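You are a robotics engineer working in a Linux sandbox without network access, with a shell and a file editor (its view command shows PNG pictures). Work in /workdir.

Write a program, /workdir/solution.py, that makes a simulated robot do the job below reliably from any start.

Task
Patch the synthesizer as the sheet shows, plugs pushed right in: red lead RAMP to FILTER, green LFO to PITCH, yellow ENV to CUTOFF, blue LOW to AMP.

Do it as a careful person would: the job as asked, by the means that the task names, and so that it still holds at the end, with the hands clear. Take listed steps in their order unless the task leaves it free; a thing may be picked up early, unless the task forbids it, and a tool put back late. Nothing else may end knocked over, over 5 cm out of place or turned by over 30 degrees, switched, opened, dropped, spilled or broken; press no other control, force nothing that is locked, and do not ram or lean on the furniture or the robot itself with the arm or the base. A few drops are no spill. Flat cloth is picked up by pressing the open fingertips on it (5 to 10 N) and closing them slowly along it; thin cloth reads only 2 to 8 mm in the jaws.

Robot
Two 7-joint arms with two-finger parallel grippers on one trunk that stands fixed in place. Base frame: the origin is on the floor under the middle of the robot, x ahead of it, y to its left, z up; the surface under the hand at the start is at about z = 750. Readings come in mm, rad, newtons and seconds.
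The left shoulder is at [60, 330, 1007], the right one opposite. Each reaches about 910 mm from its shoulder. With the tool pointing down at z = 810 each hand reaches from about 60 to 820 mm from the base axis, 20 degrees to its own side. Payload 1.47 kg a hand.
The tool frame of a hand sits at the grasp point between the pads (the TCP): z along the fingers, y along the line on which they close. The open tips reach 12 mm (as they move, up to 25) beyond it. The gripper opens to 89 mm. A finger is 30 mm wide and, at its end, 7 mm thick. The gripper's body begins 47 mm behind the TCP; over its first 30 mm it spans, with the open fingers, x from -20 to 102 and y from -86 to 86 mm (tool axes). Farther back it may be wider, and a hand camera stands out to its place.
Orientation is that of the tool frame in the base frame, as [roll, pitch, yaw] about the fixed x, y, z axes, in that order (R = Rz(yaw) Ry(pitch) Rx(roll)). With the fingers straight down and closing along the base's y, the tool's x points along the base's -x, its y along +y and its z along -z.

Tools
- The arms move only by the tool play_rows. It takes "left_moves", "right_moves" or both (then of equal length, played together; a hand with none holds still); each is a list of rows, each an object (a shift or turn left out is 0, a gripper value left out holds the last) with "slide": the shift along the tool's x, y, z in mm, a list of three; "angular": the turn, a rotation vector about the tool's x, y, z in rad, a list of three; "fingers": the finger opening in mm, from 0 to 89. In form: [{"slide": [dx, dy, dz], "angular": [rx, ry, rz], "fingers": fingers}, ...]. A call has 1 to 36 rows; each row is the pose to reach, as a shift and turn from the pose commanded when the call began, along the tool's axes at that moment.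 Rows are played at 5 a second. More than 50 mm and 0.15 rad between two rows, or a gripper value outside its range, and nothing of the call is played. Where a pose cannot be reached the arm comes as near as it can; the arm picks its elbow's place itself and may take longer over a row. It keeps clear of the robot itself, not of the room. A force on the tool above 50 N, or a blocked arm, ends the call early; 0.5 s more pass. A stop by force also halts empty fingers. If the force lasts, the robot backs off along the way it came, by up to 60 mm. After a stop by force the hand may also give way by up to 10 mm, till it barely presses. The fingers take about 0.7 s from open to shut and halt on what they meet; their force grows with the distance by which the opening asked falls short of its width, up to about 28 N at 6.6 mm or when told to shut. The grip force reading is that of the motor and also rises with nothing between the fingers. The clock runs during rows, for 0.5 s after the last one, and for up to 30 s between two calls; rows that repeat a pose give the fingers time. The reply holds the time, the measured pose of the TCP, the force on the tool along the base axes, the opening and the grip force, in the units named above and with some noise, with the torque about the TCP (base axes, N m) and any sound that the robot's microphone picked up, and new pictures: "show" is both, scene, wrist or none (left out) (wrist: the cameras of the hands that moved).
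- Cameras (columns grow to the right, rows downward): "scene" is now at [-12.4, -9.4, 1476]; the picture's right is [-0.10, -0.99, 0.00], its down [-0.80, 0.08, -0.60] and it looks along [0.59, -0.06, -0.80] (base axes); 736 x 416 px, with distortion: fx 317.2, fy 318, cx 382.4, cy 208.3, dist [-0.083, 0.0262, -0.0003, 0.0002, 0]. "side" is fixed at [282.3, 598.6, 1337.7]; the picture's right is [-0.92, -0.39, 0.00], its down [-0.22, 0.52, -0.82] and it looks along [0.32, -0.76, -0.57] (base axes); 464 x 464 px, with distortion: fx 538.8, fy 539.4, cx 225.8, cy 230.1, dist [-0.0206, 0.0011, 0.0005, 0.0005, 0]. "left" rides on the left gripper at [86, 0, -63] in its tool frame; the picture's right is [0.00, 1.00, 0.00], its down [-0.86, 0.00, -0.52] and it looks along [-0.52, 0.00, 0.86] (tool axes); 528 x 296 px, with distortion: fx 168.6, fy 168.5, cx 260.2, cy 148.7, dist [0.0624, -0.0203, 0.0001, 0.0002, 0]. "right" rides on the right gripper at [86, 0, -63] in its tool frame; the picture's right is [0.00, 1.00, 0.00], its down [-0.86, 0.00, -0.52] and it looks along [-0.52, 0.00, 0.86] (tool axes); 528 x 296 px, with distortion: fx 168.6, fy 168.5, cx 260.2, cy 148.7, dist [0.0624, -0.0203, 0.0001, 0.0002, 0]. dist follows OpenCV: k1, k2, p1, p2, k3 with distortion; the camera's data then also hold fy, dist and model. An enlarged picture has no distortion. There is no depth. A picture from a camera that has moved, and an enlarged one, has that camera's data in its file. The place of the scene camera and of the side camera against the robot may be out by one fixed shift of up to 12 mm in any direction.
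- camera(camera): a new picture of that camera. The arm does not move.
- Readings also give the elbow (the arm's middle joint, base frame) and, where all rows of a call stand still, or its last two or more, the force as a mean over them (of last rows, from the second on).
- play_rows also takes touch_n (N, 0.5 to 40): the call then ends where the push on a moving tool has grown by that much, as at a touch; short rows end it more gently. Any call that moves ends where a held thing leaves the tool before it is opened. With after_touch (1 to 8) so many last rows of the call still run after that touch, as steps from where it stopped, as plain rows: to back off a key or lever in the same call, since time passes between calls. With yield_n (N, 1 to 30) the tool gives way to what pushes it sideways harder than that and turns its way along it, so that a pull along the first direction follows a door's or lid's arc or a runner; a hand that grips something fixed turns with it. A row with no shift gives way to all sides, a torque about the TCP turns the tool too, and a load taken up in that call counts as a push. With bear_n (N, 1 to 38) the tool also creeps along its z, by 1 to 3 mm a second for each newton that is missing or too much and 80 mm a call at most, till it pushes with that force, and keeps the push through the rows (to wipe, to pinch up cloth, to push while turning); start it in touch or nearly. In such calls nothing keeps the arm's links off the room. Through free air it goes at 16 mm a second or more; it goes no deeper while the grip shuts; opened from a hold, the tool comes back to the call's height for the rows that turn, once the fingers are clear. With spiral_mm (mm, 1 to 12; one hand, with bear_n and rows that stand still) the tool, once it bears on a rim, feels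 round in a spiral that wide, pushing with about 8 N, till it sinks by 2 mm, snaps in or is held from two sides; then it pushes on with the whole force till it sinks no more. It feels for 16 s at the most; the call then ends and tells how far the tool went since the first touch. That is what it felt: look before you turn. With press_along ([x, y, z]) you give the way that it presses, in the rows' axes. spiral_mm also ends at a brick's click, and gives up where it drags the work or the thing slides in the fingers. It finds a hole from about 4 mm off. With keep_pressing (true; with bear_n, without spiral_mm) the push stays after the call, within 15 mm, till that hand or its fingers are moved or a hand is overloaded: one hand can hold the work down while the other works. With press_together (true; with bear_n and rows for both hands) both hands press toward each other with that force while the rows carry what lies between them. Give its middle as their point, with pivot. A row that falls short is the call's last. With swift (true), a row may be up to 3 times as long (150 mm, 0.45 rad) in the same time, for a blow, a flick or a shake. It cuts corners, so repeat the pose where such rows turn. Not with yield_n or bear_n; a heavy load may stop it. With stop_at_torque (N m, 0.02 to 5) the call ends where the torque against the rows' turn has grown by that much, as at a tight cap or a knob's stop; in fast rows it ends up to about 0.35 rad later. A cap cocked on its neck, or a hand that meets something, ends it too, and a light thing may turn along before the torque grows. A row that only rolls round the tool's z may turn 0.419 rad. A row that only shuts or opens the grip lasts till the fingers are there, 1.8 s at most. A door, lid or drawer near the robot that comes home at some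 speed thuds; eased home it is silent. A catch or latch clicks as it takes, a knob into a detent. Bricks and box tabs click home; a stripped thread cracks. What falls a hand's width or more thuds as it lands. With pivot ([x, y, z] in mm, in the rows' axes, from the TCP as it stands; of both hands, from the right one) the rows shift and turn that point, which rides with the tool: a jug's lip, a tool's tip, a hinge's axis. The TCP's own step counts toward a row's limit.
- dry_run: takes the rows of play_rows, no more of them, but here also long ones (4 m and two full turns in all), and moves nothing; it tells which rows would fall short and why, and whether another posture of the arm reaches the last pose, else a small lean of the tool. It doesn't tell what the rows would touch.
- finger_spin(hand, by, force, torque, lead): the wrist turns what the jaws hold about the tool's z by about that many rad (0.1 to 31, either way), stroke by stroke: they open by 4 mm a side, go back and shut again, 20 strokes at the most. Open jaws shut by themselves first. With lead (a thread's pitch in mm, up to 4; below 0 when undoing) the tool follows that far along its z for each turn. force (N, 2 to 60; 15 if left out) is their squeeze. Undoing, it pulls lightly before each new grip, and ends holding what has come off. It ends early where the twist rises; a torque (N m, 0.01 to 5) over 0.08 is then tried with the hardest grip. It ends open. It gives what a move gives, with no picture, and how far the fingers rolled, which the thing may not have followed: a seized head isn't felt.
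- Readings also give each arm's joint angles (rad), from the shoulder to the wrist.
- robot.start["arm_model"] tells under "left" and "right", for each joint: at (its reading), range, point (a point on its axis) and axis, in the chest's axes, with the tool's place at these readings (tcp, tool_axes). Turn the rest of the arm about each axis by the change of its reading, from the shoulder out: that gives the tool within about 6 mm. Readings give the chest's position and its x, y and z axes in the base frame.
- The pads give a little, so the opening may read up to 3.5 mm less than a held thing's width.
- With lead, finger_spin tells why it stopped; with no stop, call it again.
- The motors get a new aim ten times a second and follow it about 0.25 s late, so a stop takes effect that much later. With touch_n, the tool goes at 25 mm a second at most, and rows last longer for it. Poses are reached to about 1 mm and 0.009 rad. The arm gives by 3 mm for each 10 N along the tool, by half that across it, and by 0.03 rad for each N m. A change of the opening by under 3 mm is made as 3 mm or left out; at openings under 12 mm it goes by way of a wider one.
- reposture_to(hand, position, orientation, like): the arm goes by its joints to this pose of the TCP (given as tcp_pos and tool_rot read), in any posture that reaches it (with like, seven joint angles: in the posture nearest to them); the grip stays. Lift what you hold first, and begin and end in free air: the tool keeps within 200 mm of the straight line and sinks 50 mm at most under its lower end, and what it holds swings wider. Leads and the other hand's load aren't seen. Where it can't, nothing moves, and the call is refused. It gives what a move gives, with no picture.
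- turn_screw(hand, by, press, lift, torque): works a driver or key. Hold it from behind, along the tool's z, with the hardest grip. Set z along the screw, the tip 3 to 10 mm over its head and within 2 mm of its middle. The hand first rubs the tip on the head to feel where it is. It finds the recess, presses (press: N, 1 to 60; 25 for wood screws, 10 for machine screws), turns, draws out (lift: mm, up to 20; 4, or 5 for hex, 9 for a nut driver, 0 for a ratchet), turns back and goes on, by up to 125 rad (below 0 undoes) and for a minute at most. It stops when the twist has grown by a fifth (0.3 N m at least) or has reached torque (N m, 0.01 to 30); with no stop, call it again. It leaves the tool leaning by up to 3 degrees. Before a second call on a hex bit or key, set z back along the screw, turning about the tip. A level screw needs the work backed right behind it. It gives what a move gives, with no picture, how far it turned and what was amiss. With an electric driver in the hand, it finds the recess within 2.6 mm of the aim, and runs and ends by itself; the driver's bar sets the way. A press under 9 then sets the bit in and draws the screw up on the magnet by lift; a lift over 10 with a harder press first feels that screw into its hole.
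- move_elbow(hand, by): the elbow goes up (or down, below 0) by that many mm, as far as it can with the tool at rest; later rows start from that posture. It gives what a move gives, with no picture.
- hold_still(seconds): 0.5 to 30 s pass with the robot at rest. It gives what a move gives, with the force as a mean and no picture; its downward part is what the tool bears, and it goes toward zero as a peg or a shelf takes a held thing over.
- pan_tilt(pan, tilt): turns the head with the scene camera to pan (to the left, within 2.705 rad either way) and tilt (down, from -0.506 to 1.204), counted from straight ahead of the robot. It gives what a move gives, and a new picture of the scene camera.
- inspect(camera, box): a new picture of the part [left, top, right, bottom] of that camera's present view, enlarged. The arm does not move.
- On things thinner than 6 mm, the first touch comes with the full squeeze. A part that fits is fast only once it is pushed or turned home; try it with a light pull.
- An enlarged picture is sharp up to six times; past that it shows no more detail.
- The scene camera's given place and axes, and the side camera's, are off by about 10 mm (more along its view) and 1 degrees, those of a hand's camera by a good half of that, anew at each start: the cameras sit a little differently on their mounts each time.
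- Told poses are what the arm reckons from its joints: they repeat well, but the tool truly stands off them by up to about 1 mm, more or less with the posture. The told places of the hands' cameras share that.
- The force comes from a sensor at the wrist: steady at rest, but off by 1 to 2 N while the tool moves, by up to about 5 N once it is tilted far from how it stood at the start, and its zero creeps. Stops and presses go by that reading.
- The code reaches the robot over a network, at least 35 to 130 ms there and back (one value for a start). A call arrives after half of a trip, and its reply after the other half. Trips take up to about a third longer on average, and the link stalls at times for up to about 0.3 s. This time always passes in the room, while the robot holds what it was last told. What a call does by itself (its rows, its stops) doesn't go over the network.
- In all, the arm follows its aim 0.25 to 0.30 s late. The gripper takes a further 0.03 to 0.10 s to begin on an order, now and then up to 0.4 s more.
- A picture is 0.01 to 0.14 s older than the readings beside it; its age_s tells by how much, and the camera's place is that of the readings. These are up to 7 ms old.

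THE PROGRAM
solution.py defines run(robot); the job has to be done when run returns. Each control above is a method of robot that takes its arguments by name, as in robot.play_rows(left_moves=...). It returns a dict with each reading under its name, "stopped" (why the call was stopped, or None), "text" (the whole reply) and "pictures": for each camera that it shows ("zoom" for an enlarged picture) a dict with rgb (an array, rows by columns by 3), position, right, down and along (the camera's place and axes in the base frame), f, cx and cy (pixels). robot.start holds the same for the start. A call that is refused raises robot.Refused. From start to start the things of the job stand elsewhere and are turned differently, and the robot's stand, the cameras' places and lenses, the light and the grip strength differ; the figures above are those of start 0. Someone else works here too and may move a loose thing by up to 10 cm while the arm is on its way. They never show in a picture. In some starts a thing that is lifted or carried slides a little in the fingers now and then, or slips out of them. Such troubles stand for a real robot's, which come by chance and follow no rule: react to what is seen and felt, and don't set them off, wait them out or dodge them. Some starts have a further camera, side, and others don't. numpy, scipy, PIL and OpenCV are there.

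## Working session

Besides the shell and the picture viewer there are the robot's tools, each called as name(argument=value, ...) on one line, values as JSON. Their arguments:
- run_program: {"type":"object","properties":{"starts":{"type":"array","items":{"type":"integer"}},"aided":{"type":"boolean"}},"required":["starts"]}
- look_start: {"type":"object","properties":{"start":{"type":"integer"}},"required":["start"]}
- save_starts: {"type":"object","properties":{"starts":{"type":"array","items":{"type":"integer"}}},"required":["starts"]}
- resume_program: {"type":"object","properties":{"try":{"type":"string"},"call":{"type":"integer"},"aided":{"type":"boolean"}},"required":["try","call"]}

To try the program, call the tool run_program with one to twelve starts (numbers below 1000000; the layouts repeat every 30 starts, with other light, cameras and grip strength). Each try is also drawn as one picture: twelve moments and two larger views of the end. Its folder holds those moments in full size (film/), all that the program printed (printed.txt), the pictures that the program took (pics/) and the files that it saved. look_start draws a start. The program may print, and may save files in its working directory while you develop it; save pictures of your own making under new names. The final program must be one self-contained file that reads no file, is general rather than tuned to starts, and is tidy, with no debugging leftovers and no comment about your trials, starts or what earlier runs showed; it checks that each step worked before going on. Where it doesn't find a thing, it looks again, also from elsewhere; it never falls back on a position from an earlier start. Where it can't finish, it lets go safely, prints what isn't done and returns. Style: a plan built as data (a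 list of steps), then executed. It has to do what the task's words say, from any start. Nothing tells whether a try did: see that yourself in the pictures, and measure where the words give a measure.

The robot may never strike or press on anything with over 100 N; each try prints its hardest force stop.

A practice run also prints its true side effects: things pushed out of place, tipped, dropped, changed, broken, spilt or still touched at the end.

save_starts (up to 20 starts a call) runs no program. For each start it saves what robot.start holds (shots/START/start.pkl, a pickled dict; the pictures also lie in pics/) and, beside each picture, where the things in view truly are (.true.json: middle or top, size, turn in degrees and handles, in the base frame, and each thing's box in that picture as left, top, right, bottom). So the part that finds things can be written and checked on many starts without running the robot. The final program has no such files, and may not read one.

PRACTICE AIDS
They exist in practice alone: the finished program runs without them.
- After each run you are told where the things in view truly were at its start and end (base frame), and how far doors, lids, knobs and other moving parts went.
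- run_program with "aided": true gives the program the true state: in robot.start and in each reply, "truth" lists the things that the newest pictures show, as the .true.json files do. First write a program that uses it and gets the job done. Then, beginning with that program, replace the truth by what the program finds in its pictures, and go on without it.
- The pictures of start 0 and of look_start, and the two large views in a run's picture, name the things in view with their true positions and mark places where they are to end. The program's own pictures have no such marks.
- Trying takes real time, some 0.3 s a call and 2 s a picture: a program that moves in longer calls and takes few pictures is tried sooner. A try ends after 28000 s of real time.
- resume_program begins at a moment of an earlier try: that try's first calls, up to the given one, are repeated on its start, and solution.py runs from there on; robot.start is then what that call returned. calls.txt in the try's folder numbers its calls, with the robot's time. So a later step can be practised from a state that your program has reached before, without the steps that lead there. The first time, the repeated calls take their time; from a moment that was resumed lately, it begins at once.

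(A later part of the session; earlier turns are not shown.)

```bash
cd /workdir && cat src/e_plugs.py src/f_bench.py
```

```text
# ---------------------------------------------------------------- finding plugs

# Hue and its tolerance, in degrees, and the saturation that marks the core of each lead's colour.
COLOURS = {"red": (-5, 15, 0.36), "green": (135, 45, 0.24), "yellow": (48, 13, 0.48), "blue": (220, 25, 0.3)}


def colour_mask(view, colour, scale):
    """Pixels of a colour: its saturated cores, grown over gloss and shade to where the chroma falls off."""
    hue, tolerance, core = COLOURS[colour]
    image = blurred(view.rgb.astype(np.float32), 0.7)
    grey = np.median(image[::4, ::4].reshape(-1, 3), 0) + 5
    h, s, v = cv2.split(cv2.cvtColor(image * np.clip(grey.mean() / grey, 0.85, 1.2), cv2.COLOR_RGB2HSV))
    chroma = s * v * (np.abs((h - hue + 180) % 360 - 180) < tolerance)

    def widest(values, mm):
        size = 2 * max(int(round(mm * scale)), 2) + 1
        return cv2.dilate(values, cv2.getStructuringElement(cv2.MORPH_ELLIPSE, (size, size)))

    near_core = widest((chroma > core * (v + 12)).astype(np.uint8), 6.0)
    return near_core & (chroma > 0.4 * widest(chroma, 2.5)) & (chroma > 0.3 * core * v + 6)


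class Silhouette:
    """What a view shows of one colour, as the signed distance to its edge in pixels; below zero inside."""

    def __init__(self, view, colour, near):
        self.view, mask = view, colour_mask(view, colour, view.scale(near))
        _, labels, stats, _ = cv2.connectedComponentsWithStats(1 - mask, connectivity=4)
        mask[(stats[:, cv2.CC_STAT_AREA] < 70 * view.scale(near) ** 2)[labels]] = 1
        inside, outside = (cv2.distanceTransform(m, cv2.DIST_L2, cv2.DIST_MASK_PRECISE) for m in (mask, 1 - mask))
        self.edge = blurred(np.minimum(outside - inside + mask - 0.5, 500), 0.8)

    def depth(self, points):
        """How far, in mm, the points appear outside of the colour."""
        pixels = self.view.project(points)
        edge = map_coordinates(self.edge, [pixels[..., 1], pixels[..., 0]], order=1, mode="nearest")
        return np.where(self.view.shows(pixels), edge / self.view.scale(points), 10.0)

    def cores(self):
        """The pixels that lie deepest inside of the colour, the deepest first, and their depths in pixels."""
        rows, columns = np.nonzero((self.edge <= cv2.erode(self.edge, np.ones((5, 5)))) & (self.edge < -1.5))
        order = np.argsort(self.edge[rows, columns])[:400]
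        return np.stack([columns, rows], 1)[order], -self.edge[rows, columns][order]

    def spread(self, z):
        """Points of the colour, as if it all lay on the height z."""
        pixels = np.argwhere(self.edge < 0.3)[:, ::-1]
        return self.view.on_level(np.random.default_rng(0).permutation(pixels)[:4000], z)

    def bearings(self, plug):
        """Unit vectors across the plug: sideways as seen from the camera, and toward the cord in the picture."""
        ray = unit(plug.shoulder + plug.tail * BARREL / 2 - self.view.frame()[0])
        side = unit(np.cross(plug.tail, ray))
        return side, np.cross(side, plug.tail) * -np.sign(plug.tail @ ray + 1e-9)

    def misfit(self, plug):
        """How far the plug's outline lies from the colour's edge, point by point."""
        side, back = self.bearings(plug)
        along, radius, angle = OUTLINE.T[:, :, None]
        return self.depth(plug.shoulder + along * plug.tail + radius * (np.cos(angle) * side + np.sin(angle) * back))

    def likeness(self, plug):
        """From 0 to 1: is the colour where the plug's barrel and boot would be, and not beside them?"""
        side, _ = self.bearings(plug)
        along, across, weight = PROBES.T
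        inside = np.clip(0.5 - self.depth(plug.shoulder + along[:, None] * plug.tail + across[:, None] * side), 0, 1)
        return float(inside @ weight)


def plug_outline():
    """Points of a plug's outline, as distance from the shoulder, radius and angle round the axis."""
    flanks = [(a, RADIUS, 0) for a in np.linspace(3, BARREL - 3, 6)]
    boot = [(BARREL + 4, 4.0, 0), (BARREL + 8, 3.3, 0)]
    rims = [(0, RADIUS, -a * DEG) for a in (25, 40, 50, 58)] + [(BARREL, RADIUS, a * DEG) for a in (15, 30)]
    half = np.array(flanks + boot + rims)
    return np.vstack([half, half * [1, 1, -1] + [0, 0, np.pi]])


def plug_probes():
    """Points in and beside a plug, as distance from the shoulder, distance aside and weight."""
    groups = [(0.8, product(np.linspace(2, BARREL - 2, 6), (-4.5, 0, 4.5))),
              (0.2, product(BARREL + np.array([3, 6, 9, 13]), (0,))),
              (-0.5, product(np.linspace(2, BARREL - 2, 6), (-10, 10))),
              (-0.3, product((-8, -12, -16), (-2, 0, 2))),
              (-0.3, product(BARREL + np.array([8, 12]), (-7, 7)))]
    groups = [(weight, list(points)) for weight, points in groups]
    return np.array([(*point, weight / len(points)) for weight, points in groups for point in points])


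OUTLINE, PROBES = plug_outline(), plug_probes()
LIKE_A_PLUG = 0.55


def fit_plug(silhouettes, guess, doubts):
    """The plug that fits the silhouettes best, and the misfit of most of its outline.

    doubts(plug) gives the departures from what is expected, each in units of its uncertainty.
    """
    side = unit(np.cross(guess.tail, UP if abs(guess.tail[2]) < 0.9 else [1.0, 0.0, 0.0]))
    other = np.cross(guess.tail, side)

    def plug_at(x):
        tail = unit(guess.tail + (x[3] * side + x[4] * other) / 25)
        return Plug(guess.shoulder + x[:3] + (guess.tail - tail) * BARREL / 2, tail)

    def errors(x, soft):
        plug = plug_at(x)
        misfit = np.concatenate([s.misfit(plug) for s in silhouettes])
        return np.concatenate([np.sign(misfit) * soft * np.sqrt(np.log1p((misfit / soft) ** 2)) / 0.8, doubts(plug)])

    x = np.zeros(5)
    for soft in (4.0, 0.8):
        x = least_squares(lambda v: errors(v - 100, soft), x + 100, diff_step=5e-4, max_nfev=25, xtol=1e-5).x - 100
    plug = plug_at(x)
    return plug, max(float(np.percentile(np.abs(s.misfit(plug)), 70)) for s in silhouettes)


def lying_on(z, height, slope):
    return lambda plug: [(underside(plug) - z) / height, plug.tail[2] / slope]


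def spot_plugs(silhouette, level):
    """What may be plugs in one view, as (likeness, plug) with the likeliest first.

    They lie on the height level(pixel), which is None where none can.
    """
    view, tried, found = silhouette.view, [], []
    for pixel, depth in zip(*silhouette.cores()):
        z = level(pixel)
        if z is None:
            continue
        place = view.on_level(pixel, z + RADIUS)
        if not 3.8 < depth / view.scale(place) < 16 or any(dist(place, p) < 13 for p in tried):
            continue
        tried.append(place)
        tails = [heading(a * DEG) for a in range(0, 360, 15)]
        guess = max((Plug(place - tail * a, tail) for tail in tails for a in (7, 12, 16, 20, 25)),
                    key=silhouette.likeness)
        plug, _ = fit_plug([silhouette], guess, lying_on(z, 2.0, 0.03))
        found.append((silhouette.likeness(plug), plug))
    plugs = []
    for likeness, plug in sorted(found, key=lambda item: -item[0]):
        if all(dist(middle(plug), middle(other)) > 13 for _, other in plugs):
            plugs.append((likeness, plug))
    return plugs


def strands(points):
    """The places where points of one colour form a single straight cord, each with the cord's direction."""
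    for point in points[:300]:
        near = points[dist(points, point) < 14]
        spread, axes = np.linalg.eigh(np.cov(near.T, bias=True))
        if spread[1] < 2.2 ** 2 and spread[2] > 6.0 ** 2:
            yield near.mean(0), axes[:, 2]


# ---------------------------------------------------------------- the table as a whole

SHEET_HALF, SHEET_LENGTH, SHEET_LEAN = 212.0, 300.0, 27 * DEG
# The squares of the sheet's legend: how far left of its middle and how far up its face they are.
LEGEND = {"red": (177.0, 60.0), "green": (-21.0, 60.0), "yellow": (177.0, 27.0), "blue": (-21.0, 27.0)}
WALL_AWAY, EDGE_AWAY = 540.0, 335.0  # the table reaches at least so far right of the synthesizer and before it


def find_sheet(silhouettes, table):
    """The middle of the sheet's foot and its axes (into it, left, up its face); None if its legend is not seen."""
    view, squares = silhouettes["red"].view, {colour: np.array([0.0, *at]) for colour, at in LEGEND.items()}
    height = table + squares["red"][2] * np.cos(SHEET_LEAN)
    reds, greens = (view.on_level(silhouettes[colour].cores()[0][:25], height) for colour in ("red", "green"))
    best, sheet = 8.0, None
    for red, green in product(reds, greens):
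        yaw = azimuth_of(red - green) - np.pi / 2
        if abs(dist(red, green) - dist(squares["red"], squares["green"])) < 18 and abs(yaw) < 45 * DEG:
            axes = turn(UP * yaw) @ turn([0.0, SHEET_LEAN, 0.0])
            foot = (red + green - axes @ (squares["red"] + squares["green"])) / 2
            score = sum(min(-silhouettes[c].depth((foot + axes @ at)[None])[0], 8.0) for c, at in squares.items())
            if score > best:
                best, sheet = score, (foot, axes)
    return sheet


def covers(view, corners):
    """A test of whether a pixel shows the solid with these corners."""
    outline = cv2.convexHull(view.project(corners).astype(np.float32))
    return lambda pixel: cv2.pointPolygonTest(outline, (float(pixel[0]), float(pixel[1])), False) >= 0


def plug_boxes(plug):
    return [rod(*spine(plug, (0, BARREL)), RADIUS), rod(*spine(plug, (-PIN, BARREL + BOOT)), 4.0)]


class Bench:
    """What stands and lies on the table: seated maps jacks to colours, loose and cords are kept by colour.

    wall is the least y, and edge the least x, that the table is known to reach.
    """

    def __init__(self, wall):
        self.panel, self.sheet, self.wall, self.edge = Panel(), None, wall, 0.0
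        self.seated, self.loose, self.cords = {}, {}, {}

    def socket(self, jack):
        """A plug as it stands when it is right in."""
        return Plug(self.panel.to_base(JACKS[jack]), UP)

    def boot(self, jack):
        """Where the cord leaves a plug in this jack."""
        return self.socket(jack).shoulder + (BARREL + BOOT) * UP

    def furniture(self):
        """The table, the wall and the robot's mast."""
        return [box_between((-400, -2000, 0), (2000, 2000, self.panel.table)),
                box_between((-2000, -2000, 0), (2000, self.wall, 2500)), box_between((-150, -70, 0), (40, 70, 1600))]

    def case(self):
        cheeks = [self.panel.box((CASE_FRONT, y - 5, -CASE_HEIGHT), (CASE_BACK, y + 5, 2)) for y in (-CHEEK_Y, CHEEK_Y)]
        return cheeks + [self.panel.box((CASE_FRONT, -CASE_SIDE, -CASE_HEIGHT), (CASE_BACK, CASE_SIDE, 0))]

    def things(self, without=None):
        """The knobs, the sheet and the plugs, but for one."""
        boxes = [self.panel.box((45, -96, 0), (69, 96, 19))]
        if self.sheet is not None:
            boxes.append(box_between((0, -SHEET_HALF, 0), (200, SHEET_HALF, SHEET_LENGTH), *self.sheet))
        for plug in [self.socket(jack) for jack in self.seated] + sum(self.loose.values(), []):
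            if without is None or dist(middle(plug), middle(without)) > 5:
                boxes += plug_boxes(plug)
        return boxes

    def obstacles(self):
        if self.panel.pose is None:
            return self.furniture() + [box_between((300, -2000, 0), (2000, 2000, TABLE_Z + 120))]
        return self.furniture() + self.case() + self.things()

    def floor(self, point):
        """The height of the panel or the table below a point."""
        on_case = (np.abs(self.panel.to_panel(point)[:2]) < (CASE_BACK, CASE_SIDE)).all()
        return self.panel.z if on_case else self.panel.table

    def crowding(self, points, colour, room):
        """From 0 to 1: how near the other leads come to these points, seen from above."""
        others = [cord for other, cord in self.cords.items() if other != colour]
        return max(1 - min(cord.query(points[:, :2])[0].min() for cord in others) / room, 0.0)

    def spot(self, silhouette):
        """What may be loose plugs in a silhouette, as (likeness, plug) with the likeliest first."""
        panel, view = self.panel, silhouette.view
        taken = [covers(view, around(middle(self.socket(jack)) + 6 * UP, 9, 9, 22)) for jack in self.seated]
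        if self.sheet is not None:
            face = np.array([(0, y, z) for y in (-SHEET_HALF, SHEET_HALF) for z in (12, SHEET_LENGTH)])
            taken.append(covers(view, placed(face, *self.sheet)))
        on_panel = covers(view, panel.to_base(around(UP * RADIUS, CASE_BACK, CASE_SIDE)))

        def level(pixel):
            return None if any(test(pixel) for test in taken) else panel.z if on_panel(pixel) else panel.table

        return [(likeness, plug) for likeness, plug in spot_plugs(silhouette, level) if abs(plug.shoulder[1]) < 720]

    def find_leads(self, view):
        """Note the sheet, the loose plugs and the cords that a view of the whole table shows."""
        table = self.panel.table
        silhouettes = {colour: Silhouette(view, colour, self.panel.to_base(np.zeros(3))) for colour in COLOURS}
        self.sheet = find_sheet(silhouettes, table) or self.sheet
        for colour, silhouette in silhouettes.items():
            ends = 2 - list(self.seated.values()).count(colour)
            spotted = self.spot(silhouette)[:ends] if ends else []
            self.loose[colour] = [plug for likeness, plug in spotted if likeness > LIKE_A_PLUG]
            heights = (3,) if ends == 2 else (3, 30, 60)
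            self.cords[colour] = cKDTree(np.vstack([silhouette.spread(table + z)[:, :2] for z in heights]))

    def standing(self, view, colour, jack):
        """From 0 to 1: how much of the barrel of a plug in this jack the view shows in its colour."""
        plug = self.socket(jack)
        silhouette = Silhouette(view, colour, plug.shoulder)
        side, _ = silhouette.bearings(plug)
        points = spine(plug, np.linspace(2, BARREL - 2, 6))[:, None] + np.outer((-4, 0, 4), side)
        return float((silhouette.depth(points) < 0).mean())
```

```bash
cd /workdir && sed -n 1,330p src/g_job.py
```

```text
# ---------------------------------------------------------------- ways to hold a plug

Move = namedtuple("Move", "colour jack partner tied")  # partner: the lead's other jack; tied: its plug is in
Grip = namedtuple("Grip", "lean roll opening depth")
Grasp = namedtuple("Grasp", "cost hand plug grip direct")  # direct: the plug can be pushed in from this grip

LEANS = {9: 0.0, 15: 0.2, 3: 0.5, 21: 0.8, -12: 1.0, -25: 2.0, 180: 1.0, 195: 1.5}  # in degrees, with their costs
PAD_START = 5.0  # from the plug's shoulder to the pads
RELEASE = 24.0   # the opening that lets go of a seated plug
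HANG = 1210.0    # the height of the hand at which a lead hangs free
DETOUR = 7.0     # the cost of putting a plug down to take it anew
TETHER = 320.0   # how far a held plug's boot may go from that of the seated one


def held_with(grip):
    return plug_in_hand(grip.lean, grip.depth, PAD_START)


def grip_pose(grip, plug):
    level = np.cross(plug.tail, UP) * np.sign(np.cos(grip.lean))
    return pose_for(held_with(grip), plug, turn(plug.tail * grip.roll) @ level)


def grip_chain(grip, plug):
    """Two poses from which the hand's camera sees a plug from either side, and the pose that grips it."""
    pos, rot = grip_pose(grip, plug)
    return [(pos + rot @ [0, aside, -125], rot) for aside in (35, -35)] + [(pos, rot)]


def grips_for(plug, boxes, floor):
    """For each lean the grip that stands clearest of the things around a plug, with its cost."""
    for lean, lean_cost in LEANS.items():
        ways = []
        for roll, opening, depth in product((0, 10, -10), (28, 20), (6.0, 3.5)):
            grip = Grip(lean * DEG, roll * DEG, opening, depth)
            pos, rot = grip_pose(grip, plug)
            points = placed(hull(opening), pos + np.outer((0, 20, 50), UP), rot)
            gap = gaps(points, boxes).min()
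            if gap > 0.5 and points[..., 2].min() > floor:
                ways.append((abs(roll) / 10 + (28 - opening) / 10 + (6 - depth) / 2 + max(7 - gap, 0) / 2, grip))
        if ways:
            yield min(ways)[0] + lean_cost, min(ways)[1]


def forward(rot):
    """The level direction in which the fingers point."""
    return unit(rot[:, 2] * [1, 1, 0])


def way_out(rot):
    """The shift that takes the open fingers off a seated plug."""
    return 12 * UP - 32 * forward(rot)


def loop_side(move):
    """The azimuth on the panel toward which a lead's loop should fall: to the back, or else to the left."""
    side = np.cross(UP, JACKS[move.jack] - JACKS[move.partner])
    return azimuth_of(side * np.sign(side @ [1, 0.3, 0]))


def measure_plug(silhouettes, guess, bench):
    """The plug that several views show near the guess."""
    plug, _ = fit_plug(silhouettes, guess, lying_on(underside(guess), 10.0, 0.4))
    for level in (bench.panel.table, bench.panel.z):
        if level - 8 < underside(plug) < level + 4:
            plug, _ = fit_plug(silhouettes, plug, lying_on(level, 0.2, 0.2))
    if sum(silhouette.likeness(plug) > LIKE_A_PLUG for silhouette in silhouettes) < 2:
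        raise Trouble("the hand's camera does not show the plug where it was seen")
    return plug


# ---------------------------------------------------------------- the job

class Job:
    """The robot at its bench, and the things it can do there.

    misses holds the places and hands of grasps that failed, refusals the jacks and finger directions of
    pushes that failed, and blocked the jacks that a cord may lie on.
    """

    WHOLE_TABLE = around(np.array([560.0, 0.0, 780.0]), 300, 520)
    # Looks at the panel for a hand's camera: azimuths (as for the left hand), tilts, and the distance.
    STATIONS = [((-75, -60, -45), (70, 60), 250), ((-90, -60, -30), (5, 15, 25), 210), ((45, 30, 15), (60, 50), 230)]

    def __init__(self, robot):
        self.link, self.scene, self.pans = Link(robot), None, cycle((0.0, -0.25, 0.25))
        self.hands = [Hand(self.link, side) for side in SIDES]
        right = self.hands[1]
        self.bench = Bench(wall=min(right.read("elbow")[1] - 72, right.arm.point[1, 1] - 135))
        self.ready, self.misses, self.refusals, self.blocked = False, [], [], set()

    def other(self, hand):
        return self.hands[hand is self.hands[0]]

    def boxes(self, hand):
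        """All that this hand has to keep clear of."""
        return self.bench.obstacles() + self.other(hand).boxes()

    def park(self, hand):
        """Take an empty hand up and aside, out of the scene camera's view of the table."""
        place = np.array([340.0, hand.sign * 345.0, 1130.0])
        if dist(hand.pose[0], place) > 20:
            if hand.pose[0][2] < TABLE_Z + 190:
                hand.slide(hand.pose[0] * [1, 1, 0] + UP * (TABLE_Z + 200), touch=2 * GENTLE)
            hand.travel([[(place, tool_axes(0, 0))]], [0], self.boxes(hand), tries=30)

    # ---- looking

    def find_panel(self):
        """Search the whole table for the panel; give a view of the table and one of the panel."""
        panel, wide = self.bench.panel, self.scene.look(self.WHOLE_TABLE)
        pose = panel.search(wide, np.array([580.0, 0.0, 0.0]), 330, 40 * DEG)
        if pose is None:
            raise Trouble("the synthesizer is not in view")
        close = self.scene.look(panel.outline(35, pose))
        sighting = panel.sight(close, pose[:3], 60)
        if sighting is None:
            raise Trouble("the synthesizer's jacks are not in view")
        panel.pose = sighting[0]
        return wide, close

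    def views_around(self, hand):
        """Views of the panel from several sides, by a hand's camera."""
        panel = self.bench.panel
        for azimuths, tilts, distance in self.STATIONS:
            ways = list(product(enumerate(azimuths), enumerate(tilts)))
            axes = [tool_axes(panel.yaw + hand.sign * azimuth * DEG, tilt * DEG) for (_, azimuth), (_, tilt) in ways]
            hand.travel([[hand.camera.aim(panel.to_base([-20, 0, 0]), distance, rot)] for rot in axes],
                        [(i + j) / 2 for (i, _), (j, _) in ways], self.boxes(hand))
            yield hand.camera.look(panel.outline(25))
        self.park(hand)

    def calibrate(self):
        """Look at the panel from all sides, and fit the cameras' mountings to its known pattern."""
        bench = self.bench
        panel = bench.panel = Panel()
        picture = self.link.call("pan_tilt", pan=next(self.pans), tilt=0.9)["pictures"]["scene"]
        self.scene = Camera(self.link, "scene", picture)
        wide, close = self.find_panel()
        bench.wall = panel.pose[1] - WALL_AWAY
        bench.find_leads(wide)
        seen = [(close, panel.sight(close, panel.pose, 15))]
        views = [view for hand in self.hands for view in self.views_around(hand)]
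        poses = [sighting[0] for view in views if (sighting := panel.sight(view, panel.pose, 90))]
        panel.pose = np.median(poses or [panel.pose], 0)
        seen += [(view, panel.sight(view, panel.pose, 25)) for view in views]
        for stage in range(3):
            if stage:
                seen = [(view, panel.sight(view, panel.pose, 15)) for view, _ in seen]
            sightings = [(view, *sighting[1:]) for view, sighting in seen if sighting]
            counts = Counter(view.camera for view, _, _ in sightings)
            if not counts[self.scene] or min(counts[hand.camera] for hand in self.hands) < 2:
                raise Trouble("the panel was seen too seldom to calibrate the cameras")
            if panel.calibrate(sightings) > panel.TOLERANCE:
                raise Trouble("the views of the panel do not agree")
            if stage == 1:
                panel.learn(sightings)
        bench.edge, bench.wall = panel.pose[:2] - (EDGE_AWAY, WALL_AWAY)
        self.ready = True

    def survey(self):
        """See where the synthesizer and the leads are and which plugs are in. If that fails, calibrate anew."""
        bench, self.ready = self.bench, False
        wide, close = self.find_panel()
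        for jack, colour in list(bench.seated.items()):
            if bench.standing(close, colour, jack) < 0.25 and bench.panel.see_jack(close, jack) is not None:
                del bench.seated[jack]
        bench.find_leads(wide)
        self.ready = True

    def take_stock(self):
        """Open the hands, take them clear and look at the table."""
        for hand in self.hands:
            if not 18 < hand.read("opening") < 40:
                hand.grip(30)
            self.park(hand)
        if self.ready:
            self.survey()

    def look_down(self, target, height, size):
        """Look straight down at a place with the hand that gets there best; give that hand and the view."""
        def effort(hand):
            chains = [[pose] for pose in hand.camera.above(target, height)]
            return hand.efforts(chains, self.boxes(hand)).min() - hand.sign * self.bench.panel.to_panel(target)[1] / 100

        hand = min(self.hands, key=effort)
        self.park(self.other(hand))
        poses = hand.camera.above(target, height)
        hand.travel([[pose] for pose in poses], np.zeros(len(poses)), self.boxes(hand))
        return hand, hand.camera.look(around(target, size))

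    def seek(self, colour):
        """Look round the synthesizer from above for a loose plug; give the likeliest."""
        bench, spotted = self.bench, []
        for x, y in ((-60, 0), (60, 190), (60, -190), (-220, 190), (-220, -190)):
            target = bench.panel.to_base([x, y, -CASE_HEIGHT])
            hand, view = self.look_down(target, 400, 190)
            spotted += [(likeness, plug) for likeness, plug in bench.spot(Silhouette(view, colour, target))
                        if dist(plug.shoulder, target) < 260]
            if any(likeness > LIKE_A_PLUG for likeness, _ in spotted):
                break
        self.park(hand)
        if not spotted:
            raise Trouble(f"no loose {colour} plug is to be seen")
        return max(spotted, key=lambda item: item[0])[1]

    # ---- planning

    def seats(self, held, move):
        """Poses that seat a held plug and leave the fingers a way out: their costs, and chains that lead to them.

        A lead's loop falls ahead of the hand that brings its second plug, and should not cover a jack still needed.
        """
        bench, costs, chains = self.bench, [], []
        case, things = bench.case() + bench.furniture(), bench.things()
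        things += plug_boxes(bench.socket(move.partner)) * move.tied
        loop_weight = (3 if move.tied else 0.5) * (move.colour != PATCH[-1][0])
        for azimuth in np.arange(-105, 106, 7.5) * DEG:
            pos, rot = pose_for(held, bench.socket(move.jack), heading(bench.panel.yaw + azimuth - np.pi / 2))
            points = placed(hull(RELEASE), pos + np.outer((0, 0.5, 1), way_out(rot)), rot)
            gap = min(gaps(points, things).min(), 3 * gaps(points, case).min())
            if gap > 2:
                refused = sum(jack == move.jack and way @ forward(rot) > 0.9 for jack, way in self.refusals)
                astray = max(abs(azimuth - loop_side(move)) - 40 * DEG, 0)
                costs.append(max(12 - gap, 0) / 4 + loop_weight * astray + min(refused, 2))
                chains.append([(pos + 110 * UP, rot), (pos, rot)])
        return np.array(costs), chains

    def seat_cost(self, hand, lean, move):
        """The cost of going on to the jack with a plug held at this lean; DETOUR at the most."""
        costs, chains = self.seats(plug_in_hand(lean, 6.0, PAD_START), move)
        return min([DETOUR, *(costs + hand.efforts(chains, self.bench.obstacles()))])

    def missed(self, plug):
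        """The hands that have failed to take this plug."""
        return [hand for place, hand in self.misses if dist(place, middle(plug)) < 18]

    def best_grasp(self, hands, plugs, move):
        """The best way for one of the hands to take one of the plugs, straight to the jack if it can; or None.

        A lead that may run under the synthesizer is left to the hand on its side, so that the other can help.
        """
        bench, ways = self.bench, []
        for plug in plugs:
            pads = spine(plug, (5, 20, 35))[:, None] + np.outer((-12, 0, 12), unit(np.cross(plug.tail, UP)))
            cost = 6 * bench.crowding(pads.reshape(-1, 3), move.colour, 14) + 2 * len(self.missed(plug))
            floor, boxes = min(bench.panel.table, underside(plug)) + 0.3, bench.case() + bench.things(plug)
            ways += [(cost + more, plug, grip) for more, grip in grips_for(plug, boxes, floor)]
        grasps = []
        for hand in hands:
            efforts = hand.efforts([grip_chain(grip, plug) for _, plug, grip in ways], self.boxes(hand))
            seat_cost = lru_cache(None)(lambda lean: self.seat_cost(hand, lean, move))
            for (cost, plug, grip), effort in zip(ways, efforts):
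                if effort < np.inf:
                    across = not move.tied and hand.sign * bench.panel.to_panel(plug.shoulder)[1] < -20
                    cost += effort + seat_cost(grip.lean) + 3 * across + 2 * (hand in self.missed(plug))
                    grasps.append(Grasp(cost, hand, plug, grip, seat_cost(grip.lean) < DETOUR))
        return min(grasps, key=lambda grasp: grasp.cost, default=None)

    def lying_costs(self, plugs, move):
        """How poor each of these places on the table is for a plug that is to be taken up for this move."""
        bench, grip = self.bench, Grip(12 * DEG, 0.0, 28, 6.0)
        chains = [grip_chain(grip, plug) for plug in plugs]
        costs = np.min([hand.efforts(chains, bench.obstacles()) + self.seat_cost(hand, grip.lean, move)
                        for hand in self.hands], 0)
        for i, plug in enumerate(plugs):
            line = spine(plug, np.linspace(-PIN, 90, 7))
            edge = min(line[:, :2].min(0) - (bench.edge, bench.wall + 120))
            gap = gaps(line, bench.case()).min()
            costs[i] += 5 * bench.crowding(line, move.colour, 50) + max(30 - edge, 0) / 20 + max(80 - gap, 0) / 15
            costs[i] += np.inf if edge < 0 or gap < 10 else 0
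        return costs

    # ---- taking hold

    def pick_up(self, move):
        """Take a loose plug, or its cord if there is no way to grip the plug.

        Give the hand, and whether it can go on to the jack.
        """
        bench, colour = self.bench, move.colour
        plugs = bench.loose[colour] = bench.loose[colour] or [self.seek(colour)]
        grasp = self.best_grasp(self.hands, [plug for plug in plugs if len(self.missed(plug)) < 2], move)
        if grasp is None:
            plug = min(plugs, key=lambda plug: len(self.missed(plug)))
            away = 65 + 20 * len(self.missed(plug))
            self.misses.append((middle(plug), None))
            hand = self.pinch(middle(plug), [colour], away, 90)
            if hand is None:
                raise Trouble(f"there is no way to take hold of the {colour} lead")
            return hand, False
        hand, seen = grasp.hand, grasp.plug
        self.misses.append((middle(seen), hand))
        chain = grip_chain(grasp.grip, seen)
        hand.travel([chain], [0], self.boxes(hand))

        def look(plug, size):
            return Silhouette(hand.camera.look(around(middle(plug), size)), colour, plug.shoulder)

        silhouettes = [look(seen, 60)]
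        hand.slide(*chain[1])
        silhouettes.append(look(seen, 60))
        spotted = [plug for likeness, plug in spot_plugs(silhouettes[1], lambda _: underside(seen))
                   if likeness > LIKE_A_PLUG]
        guess = min(spotted, key=lambda plug: dist(middle(plug), middle(seen)), default=seen)
        plug = measure_plug(silhouettes, guess, bench)
        bench.loose[colour] = [plug] + [other for other in plugs if other is not seen]
        grasp = self.best_grasp([hand], [plug], move)
        if grasp is None:
            raise Trouble(f"there is no room for the fingers round the {colour} plug")
        pos, rot = grip_pose(grasp.grip, plug)
        if np.linalg.norm(turn_between(hand.pose[1], rot)) > 0.5:
            hand.travel([[(pos + 120 * UP, rot), (pos, rot)]], [0], self.boxes(hand))
        hand.slide(pos + 100 * UP, rot)
        hand.grip(grasp.grip.opening)
        hand.feel_to(pos + 35 * UP, rot)
        self.close_on(hand, measure_plug(silhouettes + [look(plug, 45)], plug, bench), grasp.grip)
        return hand, grasp.direct

    def close_on(self, hand, plug, grip):
        """Lower the open fingers round a plug, feeling for what it lies on, and shut them."""
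        pos, rot = grip_pose(grip, plug)
        hand.feel_to(pos + 12 * UP, rot)
        clearance = placed(hull(grip.opening), pos, rot)[:, 2].min() - underside(plug)
        if hand.slide(pos - UP * (clearance + 2.5) * (clearance < 2.5), rot, step=1.5, touch=GENTLE):
            early = hand.pose[0][2] - (pos[2] - clearance)
            if early > 3.5:
                raise Trouble("a finger came down on something beside the plug")
```

```bash
cd /workdir && sed -n 331,700p src/g_job.py; cat src/z_dev.py
```

```text
            plug = Plug(plug.shoulder + UP * early, plug.tail)
            hand.shift(UP * 1.0)
        opening = hand.grip(0)
        if abs(opening - 2 * RADIUS) > 2.5:
            raise Trouble(f"the fingers shut to {opening:.1f} mm, which is not a plug's barrel")
        hand.take(plug)

    def pinch(self, target, colours, away, slack):
        """Pinch a cord of one of these colours, about `away` from the target; give the hand, or None if none is there.

        The hand then counts as holding a plug that lies at the target, in line with the cord.
        """
        bench, ways = self.bench, []
        hand, view = self.look_down(target, 240, away + 60)
        points = {colour: Silhouette(view, colour, target).spread(target[2]) for colour in COLOURS}
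        coloured, boxes = np.vstack(list(points.values())), bench.case() + bench.things()
        for point, along in (strand for colour in colours for strand in strands(points[colour])):
            along = along * np.copysign(1, along @ (point - target))
            plug = Plug(point - along * (dist(point, target) + BARREL / 2), along)
            pos, off = point * [1, 1, 0] + UP * (bench.floor(point) + PAD_END + 8), abs(dist(point, target) - away)
            for rot in (tool_axes(azimuth_of(along) + back, 0) for back in (0, np.pi) if off < slack):
                x, y, _ = np.abs((coloured - point) @ rot).T
                crowded = ((x < PAD_HALF + 3) & (y > 6) & (y < RELEASE / 2 + 10)).sum() > 10
                gap = gaps(placed(hull(RELEASE), pos + np.outer((0, 20, 50), UP), rot), boxes).min()
                if gap > 0.5:
                    ways.append((off / 15 + 4 * crowded + max(6 - gap, 0) / 2, pos, rot, plug))
        if not ways:
            return None
        costs, places, axes, plugs = zip(*sorted(ways, key=lambda way: way[0])[:40])
        best = hand.travel([[(pos + 120 * UP, rot), (pos, rot)] for pos, rot in zip(places, axes)], costs,
                           self.boxes(hand))
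        hand.grip(RELEASE)
        hand.feel_to(places[best], axes[best])
        hand.shift(-12 * UP, step=1.0, touch=GENTLE)
        hand.shift(0.7 * UP)
        if not 1.5 < hand.grip(0) < 2 * RADIUS + 2:
            raise Trouble("the fingers missed the cord")
        hand.take(plugs[best])
        return hand

    def clear_jack(self, jack):
        """If a cord lies across a jack, lift it and let it fall to the back."""
        self.blocked.remove(jack)
        hand = self.pinch(self.bench.socket(jack).shoulder, set(self.bench.seated.values()), 0, 14)
        if hand is not None:
            hand.shift(120 * UP, step=6.0, touch=GENTLE)
            hand.shift(110 * heading(self.bench.panel.yaw), step=6.0, touch=GENTLE)
            hand.grip(30)
            hand.shift(80 * UP, touch=GENTLE)

    # ---- freeing a lead

    def raise_lead(self, hand, force):
        """Lift the held plug till its lead hangs, turning about the shoulder; tell whether the cord caught."""
        while hand.pose[0][2] < HANG - 10:
            pos, rot = hand.pose
            if pos[2] < TABLE_Z + 140:
                goal = pos * [1, 1, 0] + UP * (TABLE_Z + 150), rot
            else:
                arm = pos - hand.arm.point[1]
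                angle = min(HANG - pos[2], 110) / np.hypot(*arm[:2])
                swing = turn(unit(np.cross(arm, UP)) * angle)
                goal = pos - arm + swing @ arm, swing @ rot
            if hand.slide(*goal, step=12.0, touch=force):
                hand.shift(-15 * UP)
                return True
            if hand.pose[0][2] < pos[2] + 5:
                break
        return False

    def lift_case(self, hand):
        """Take the front end of the cheek on this hand's side, and raise the synthesizer off its front feet."""
        panel = self.bench.panel
        pos, rot = panel.to_base([CASE_FRONT - 25, hand.sign * CHEEK_Y, -14]), tool_axes(panel.yaw + np.pi, 0)
        hand.travel([[(pos + 110 * UP, rot), (pos, rot)]], [0], self.boxes(hand))
        hand.feel_to(pos, rot)
        if not hand.slide(pos - 18 * rot[:, 0], rot, step=1.5, touch=2.0) or not 7 < hand.grip(0) < 14:
            raise Trouble("the hand found no hold on the synthesizer's cheek")
        hand.shift(12 * UP, step=2.0)

    def lower_case(self, hand):
        hand.shift(-12 * UP, step=2.0)
        hand.grip(30)
        hand.shift(15 * hand.pose[1][:, 0])
        self.park(hand)

    def free_lead(self, hand):
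        """Lift a lead clear of the table. If it runs under the synthesizer, the other hand tips that up."""
        taken_at, helper = hand.pose, self.other(hand)
        if not self.raise_lead(hand, GENTLE):
            return
        try:
            self.lift_case(helper)
            try:
                caught = self.raise_lead(hand, GENTLE)
            finally:
                self.lower_case(helper)
            if caught and self.raise_lead(hand, 12.0):
                raise Trouble("the cord is caught")
        except Trouble:
            self.set_down(hand, *taken_at)
            raise

    # ---- carrying

    def tied_to(self, hand, point, length):
        """A cost for poses that take the held plug's boot farther than length from a point, or turn it down."""
        def cost(pos, rot):
            boot, tail = placed(spine(hand.held, [BARREL + BOOT]), pos, rot)[:, 0], rot @ hand.held.tail
            return np.maximum(dist(boot, point) - length, 0) / 8 + 3 * np.maximum(-tail[:, 2] - 0.2, 0)
        return cost

    def hanging_from(self, hand):
        """A cost for poses from which the hanging lead would drag on the table or sweep over the synthesizer."""
        top = 200 if self.bench.seated else 25
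        zones = self.bench.things() + [self.bench.panel.box((-110, -150, -60), (110, 150, top))]

        def cost(pos, rot):
            cord = placed(spine(hand.held, [90]), pos, rot) - np.outer((150, 280, 400), UP)
            return np.maximum(30 - gaps(cord, zones).min(1), 0) / 30 + np.maximum(HANG - 50 - pos[:, 2], 0) / 20
        return cost

    def across_cord(self, seats, end):
        """A cost for each seating pose in which the hand would stand over the cord that trails to this end."""
        angles = np.array([abs(wrap(azimuth_of(end - pos) - azimuth_of(-rot[:, 2]))) for _, (pos, rot) in seats])
        return np.maximum(75 * DEG - angles, 0) * 5

    def lay_out(self, hand, move):
        """Lay the hanging lead's far end on the free table, with its tail toward the jack."""
        bench, ways = self.bench, []
        floor = bench.socket(move.jack).shoulder * [1, 1, 0] + UP * (bench.panel.table + RADIUS)
        bearings = np.arange(-54, 55, 9) * DEG
        ends = [Plug(floor - 225 * tail, tail) for tail in map(heading, bench.panel.yaw + bearings)]
        costs = self.lying_costs(ends, Move(move.colour, move.partner, move.jack, True)) + np.abs(bearings) / 2
        seat_costs, seats = self.seats(hand.held, move)
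        seat_costs += hand.efforts(seats, self.boxes(hand))
        for cost, end in zip(costs, ends):
            onward, ahead = min([(2 * DETOUR, 0.0), *zip(seat_costs + self.across_cord(seats, end.shoulder),
                                                         (azimuth_of(rot[:, 2]) for _, (_, rot) in seats))])
            for part in (1.0, 0.5, 0.0) if cost < np.inf else ():
                tip = (spine(end, [-PIN - 20])[0] - 110 * heading(part * ahead)) * [1, 1, 0]
                chain = [(tip + along * end.tail + z * UP, tool_axes(part * ahead, 30 * DEG))
                         for along, z in ((-30, HANG - 20), (60, 1075), (160, 990))]
                ways.append((chain, cost + onward - part, end))
        if not ways:
            raise Trouble("there is no free place for the lead's far end")
        chains, costs, ends = zip(*sorted(ways, key=lambda way: way[1]))
        best = hand.travel(chains, costs, self.boxes(hand), self.hanging_from(hand))
        hand.play([{}] * 8)
        for pose in chains[best][1:]:
            hand.slide(*pose, step=15.0)
        bench.loose[move.colour] = [ends[best]]

    def carry(self, hand, move):
        """Bring the held plug upright over its jack."""
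        costs, chains = self.seats(hand.held, move)
        if move.tied:
            tie = self.tied_to(hand, self.bench.boot(move.partner), TETHER)
        else:
            end = spine(self.bench.loose[move.colour][0], [-PIN - 20])[0]
            costs, tie = costs + self.across_cord(chains, end), self.tied_to(hand, end, CORD - 30)
        hand.travel(chains, costs, self.boxes(hand), tie)

    def set_down(self, hand, pos, rot):
        """Lower the held plug to about this pose, till it touches, and let go."""
        if hand.held is not None:
            if hand.pose[0][2] > pos[2] + 60:
                hand.slide(pos + 50 * UP, rot, step=12.0, touch=GENTLE)
            hand.slide(pos - 5 * UP, rot, step=3.0, touch=GENTLE)
            hand.shift(UP * 1.5)
            hand.grip(28)

    def put_down(self, hand, move):
        """Lay the held plug on the free table, where it is easy to take again, and let go."""
        bench, now, boot = self.bench, hand.plug, self.bench.boot(move.partner)
        plugs = [Plug(bench.panel.to_base([x, y, RADIUS - CASE_HEIGHT]), heading(azimuth * DEG))
                 for x, y, azimuth in product(range(-290, -49, 40), range(-320, 321, 40), (-35, 0, 35))]
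        plugs = [plug for plug in plugs if gaps(spine(plug, (0, 45, 90)), bench.case()).min() > 40
                 and (not move.tied or dist(spine(plug, [BARREL + BOOT])[0], boot) < TETHER - 70)]
        away = np.array([dist(plug.shoulder, now.shoulder) / 200 + dist(plug.tail, now.tail) / 2 for plug in plugs])
        for other in bench.loose[move.colour]:
            away += [abs(170 - dist(plug.shoulder, other.shoulder)) / 40 for plug in plugs]
        near = np.argsort(away)[:80]
        plugs = [plugs[i] for i in near]
        costs = np.minimum(away[near] + self.lying_costs(plugs, move), 50)
        poses = [pose_for(hand.held, plug, np.cross(plug.tail, UP) * np.sign(hand.held.tail[0])) for plug in plugs]
        best = hand.travel([[(pos + 110 * UP, rot), (pos, rot)] for pos, rot in poses], costs, self.boxes(hand),
                           self.tied_to(hand, boot, TETHER) if move.tied else None)
        self.set_down(hand, *poses[best])

    # ---- pushing in

    def aim(self, hand, move):
        """See that the plug is still between the pads and where the jack is; give the pose that seats the plug."""
        plug, place = hand.plug, self.bench.socket(move.jack).shoulder
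        silhouette = Silhouette(hand.camera.look(around(middle(plug), 25, 25, 25)), move.colour, plug.shoulder)
        if (silhouette.depth(spine(plug, np.linspace(5, BARREL, 6))) < 0).mean() < 0.5:
            raise Trouble(f"the hand does not hold the {move.colour} plug by its barrel")
        view = hand.camera.look(around(place, 55))
        seen = self.bench.panel.see_jack(view, move.jack)
        if min(Silhouette(view, colour, place).depth(place[None])[0] for colour in COLOURS) < 12:
            self.blocked.add(move.jack)
        elif seen is None:
            raise Trouble(f"the {move.jack} jack is not where it was")
        return pose_for(hand.held, Plug(place if seen is None else seen, UP), hand.pose[1][:, 1])

    def find_hole(self, hand, pos, rot):
        """Feel the pin's tip into the jack, so lightly that the plug does not turn between the pads."""
        for aside in (0, 6, -6):
            start = pos + aside * forward(rot)
            hand.slide(start + (PIN + 5) * UP, rot, step=4.0, touch=GENTLE)
            if not hand.slide(start + 15 * UP, rot, step=0.8, touch=3.0):
                return False
            if hand.press(GENTLE, 7):
                return True
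            hand.shift(6 * UP)
        return False

    def snaps(self, hand):
        """Push the plug down firmly; tell whether it was heard to snap home."""
        hand.press(25, 5)
        return "snap" in str(self.link.last.get("heard"))

    def push_home(self, hand, pos):
        """Push the plug right in. If it stops just short, a cord may be under a finger: grip higher and push again."""
        if self.snaps(hand):
            return True
        if not -2.5 < hand.pose[0][2] - pos[2] < 12:
            return False
        plug = hand.plug
        hand.grip(RELEASE - 4)
        hand.shift(7 * UP)
        if abs(hand.grip(0) - 2 * RADIUS) > 2.5:
            raise Trouble("the plug did not stay in the jack")
        hand.take(plug)
        return self.snaps(hand)

    def insert(self, hand, move):
        """Put the held plug into the jack below it, and let go."""
        pos, rot = self.aim(hand, move)
        self.refusals.append((move.jack, forward(rot)))
        free = not hand.slide(pos + (PIN + 12) * UP, rot, step=12.0, touch=1.5 * GENTLE)
        if not (free and self.find_hole(hand, pos, rot) and self.push_home(hand, pos)):
            hand.shift(35 * UP, step=4.0)
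            hand.slide(pos + 110 * UP, rot)
            raise Trouble(f"the {move.colour} plug did not snap into {move.jack}")
        self.bench.seated[move.jack] = move.colour
        self.blocked.discard(move.jack)
        hand.grip(RELEASE)
        hand.shift(way_out(rot), step=8.0)
        hand.shift(3 * way_out(rot) + 60 * UP, touch=GENTLE)

    def plug_in(self, colour, jack, partner):
        """Put a loose plug of a lead into a jack, or do what has to come first; its other plug belongs into partner."""
        if jack in self.blocked:
            return self.clear_jack(jack)
        move = Move(colour, jack, partner, partner in self.bench.seated)
        hand, direct = self.pick_up(move)
        self.bench.loose[colour] = self.bench.loose[colour][1:]
        try:
            if move.tied:
                hand.shift(100 * UP + 20 * unit(self.bench.boot(partner) - hand.pose[0]), step=12.0, touch=GENTLE)
            else:
                self.free_lead(hand)
                self.bench.loose[colour] = []
                self.lay_out(hand, move)
            self.misses.clear()
            if direct:
                self.carry(hand, move)
                self.insert(hand, move)
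        finally:
            if hand.held is not None:
                self.put_down(hand, move)

    def is_in(self, colour, jack, partner):
        return self.bench.seated.get(jack) == colour

    def is_calibrated(self):
        return self.ready


# ---------------------------------------------------------------- the plan

Step = namedtuple("Step", "text act is_done arguments")
ATTEMPTS = 6


def make_plan():
    """The leads in their order. The jack in the front row comes first: it leaves the far end well clear of the case."""
    plan = [Step("calibrate the cameras on the synthesizer's panel", Job.calibrate, Job.is_calibrated, ())]
    for colour, back, front in PATCH:
        plan += [Step(f"push a {colour} plug into {jack}", Job.plug_in, Job.is_in, (colour, jack, partner))
                 for jack, partner in ((front, back), (back, front))]
    return plan


def run(robot):
    """Carry out the first step that is not done, till all are; a step that fails is tried again."""
    job, plan, attempts = Job(robot), make_plan(), Counter()
    todo = plan
    while todo and attempts[todo[0]] <= ATTEMPTS:
        try:
            job.take_stock()
            todo = [step for step in plan if not step.is_done(job, *step.arguments)]
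            if todo and attempts[todo[0]] < ATTEMPTS:
                todo[0].act(job, *todo[0].arguments)
        except Trouble as trouble:
            print(f"{todo[0].text}: {trouble}")
        attempts.update(todo[:1])
    print("Not done: " + "; ".join(step.text for step in todo) if todo else "The synthesizer is patched.")


# ---- development hooks
import pickle as _pickle, time as _time, traceback as _tb
np.set_printoptions(precision=1, suppress=True, linewidth=220)
_S = dict(n=0, out=None, calls=None, views=[], job=None, tag='', truth=[])
def _say(*a):
    if _S['out'] is None: _S['out'] = open('out.txt', 'w')
    j = _S['job']; print(f"[{_S['n']} {j.link.now['time'] if j else 0:.0f}]", *a, file=_S['out'], flush=True)
_call = Link.call
def _logged(self, name, **k):
    if _S['calls'] is None: _S['calls'] = open('calls.log', 'w')
    _S['n'] += 1
    try: r = _call(self, name, **k)
    except Refusal as e:
        _S['n'] -= 1; _say('REFUSED', str(e)[:160]); raise
    h = k.get('hand') or ('left' if 'left_moves' in k else 'right' if 'right_moves' in k else None)
    if 'truth' in r and r.get('pictures'): _S['truth'] = r['truth']
    line = f"{_S['n']} {r.get('time')} {_S['tag']} {name} "
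    if h: line += f"{h[0]} {r[h+'_tcp_pos']} F{r[h+'_wrist_force']} op {r[h+'_opening']} {r[h+'_grasp_force']} q{np.round(r[h+'_joint angles'],1)} {({a:b for a,b in k.items() if a in ('touch_n','bear_n')}) or ''} {r.get('heard') or ''} {(r['stopped'] or '')[:110]} {[v for a,v in r.items() if 'since the' in a] or ''}"
    print(line, file=_S['calls'], flush=True)
    if h and (r.get('heard') or k.get('bear_n', 0) > 10 or (r['stopped'] and 'as much as was asked' not in r['stopped'] and 'bear_n' not in k)): _say('  *', line[len(str(_S['n'])):].replace('stopped in row', 'row')[:260])
    return r
Link.call = _logged
_look = Camera.look
def _looked(self, points=None):
    v = _look(self, points); j = _S['job']; v.n = _S['n']
    _S['views'].append(dict(n=_S['n'], tag=_S['tag'], cam=self.name, fix=self.fix.copy(), truth=_S['truth'], pose=self.hand.pose if self.hand else None,
                            held=tuple(self.hand.held) if self.hand and self.hand.held else None, panel=(j.bench.panel.pose, j.bench.panel.z)))
    _pickle.dump(_S['views'], open('views.pkl', 'wb')); return v
Camera.look = _looked
def _err(plug, colour):
    ts = [t for t in _S['truth'] if t['name'] == colour + ' plug']
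    if not ts: return ''
    c = plug.shoulder + 6.5 * plug.tail; t = min(ts, key=lambda t: dist(t['centre'], c)); a = heading((t['yaw'] - 90) * DEG)
    d = c - t['centre']
    if t['tilt'] < 30: return f"err {d} tilt {t['tilt']}/{np.arccos(plug.tail[2])/DEG:.0f}"
    return f"err along/across/z {np.array([d@a, d@np.cross(UP,a), d[2]])} yaw {wrap(azimuth_of(plug.tail)-azimuth_of(a))/DEG:.0f} slope {90-t['tilt']}/{np.arcsin(plug.tail[2])/DEG:.0f}"
def _hook(owner, name, after=None, before=None):
    f = getattr(owner, name)
    def g(j, *a, **k):
        tag = _S['tag']; _S['tag'] = name
        if owner is Job: _S['job'] = j
        try:
            if before: before(j, *a)
            r = f(j, *a, **k)
            if after: after(j, r, *a)
            return r
        finally: _S['tag'] = tag
    setattr(owner, name, g)
def _snap(j, *a):
    if DEV_PICS: j.scene.look(around(j.bench.panel.to_base([-80, 0, 60]), 200, 380)); _say('  pic', _S['tag'])
def _perr(j):
    t = [t for t in _S['truth'] if t['name'] == 'patch synthesizer']; p = j.bench.panel
    return f"perr {p.to_base([1,0,0])[:2]-t[0]['centre'][:2]} {p.yaw/DEG-t[0]['yaw']-90:.1f}" if t else ''
def _surveyed(j, r):
    b = j.bench
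    if _S.get('last') != _S['n']: _say('survey', b.panel.pose * [1, 1, 57.3], len(b.seated), ' '.join(f'{c[0]}{p.shoulder[0]:.0f},{p.shoulder[1]:.0f},{azimuth_of(p.tail)/DEG:.0f}' for c, ps in b.loose.items() for p in ps))
    _S['last'] = _S['n']
_hook(Job, 'take_stock'); _hook(Job, 'survey', _surveyed)
_hook(Job, 'calibrate', lambda j, r: _say('calibrated', j.bench.panel.pose * [1, 1, 57.3], round(j.bench.panel.z, 1), [c.fix * [1, 1, 1, 57, 57, 57] for c in [j.scene] + [h.camera for h in j.hands]]))
_hook(Panel, 'calibrate', lambda p, r, s: _say('  cal', round(r, 2), [len(x[1]) for x in s]))
_hook(Job, 'plug_in', before=lambda j, *a: (_say('== ', *a), _S.update(colour=a[0])))
_hook(Job, 'pick_up'); _hook(Job, 'seek', lambda j, r, c: _say('  sought', r.shoulder, _err(r, c))); _hook(Job, 'pinch', lambda j, h, *a: _say('  pinch', a[0], a[2], h and (h.side, h.pose[0], h.width))); _hook(Job, 'clear_jack'); _hook(Job, 'push_home'); _hook(Job, 'find_hole', lambda j, r, h, p, R: _say('  hole', r, (h.pose[0] - p) @ np.array([forward(R), np.cross(UP, forward(R)), UP]).T)); _hook(Job, 'aim', lambda j, r, h, m: _say('  hold', _err(h.plug, m.colour), 'CORD' if m.jack in j.blocked else ''))
_hook(Job, 'best_grasp', lambda j, g, *a: _say('  no grasp') if g is None else _say(f"  grasp {g.hand.side} lean {g.grip.lean/DEG:.0f} {(round(g.grip.roll/DEG, 0), *g.grip[2:])} cost {g.cost:.1f} {'' if g.direct else 'RELOC'}", g.plug.shoulder, g.plug.tail * 10, _err(g.plug, a[2].colour)))
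_hook(Job, 'close_on', lambda j, r, h, p, g: _say('  shut', h.read('opening'), h.read('grasp_force'), _err(p, _S['colour']), 'dz', (middle(h.plug) - middle(p))))
_hook(Panel, 'see_jack', lambda p, r, v, jack: v.camera.hand and _say('  jack', None if r is None else r - p.to_base(JACKS[jack])))
_hook(Job, 'raise_lead', lambda j, r, h, f: _say('  raised', f, 'CAUGHT' if r else '', h.pose[0]))
_hook(Job, 'lift_case', lambda j, r, h: _say('  case lifted', h.read('opening'), h.read('wrist_force')))
_hook(Job, 'lay_out', lambda j, r, *a: _say('  laid', j.bench.loose[a[1].colour][0].shoulder))
_hook(Job, 'carry', lambda j, r, h, *a: (_say('  carried az', round((azimuth_of(h.pose[1][:, 2]) - j.bench.panel.yaw) / DEG), h.joints),))
_hook(Job, 'put_down', lambda j, r, h, *a: _say('  put down', h.pose[0]))
_hook(Job, 'insert', lambda j, r, *a: _say('  inserted'))
_print = print
def print(*a, **k):
    if 'file' not in k: _say('!!', *a)
    _print(*a, **k)
DEV_PICS = True
```

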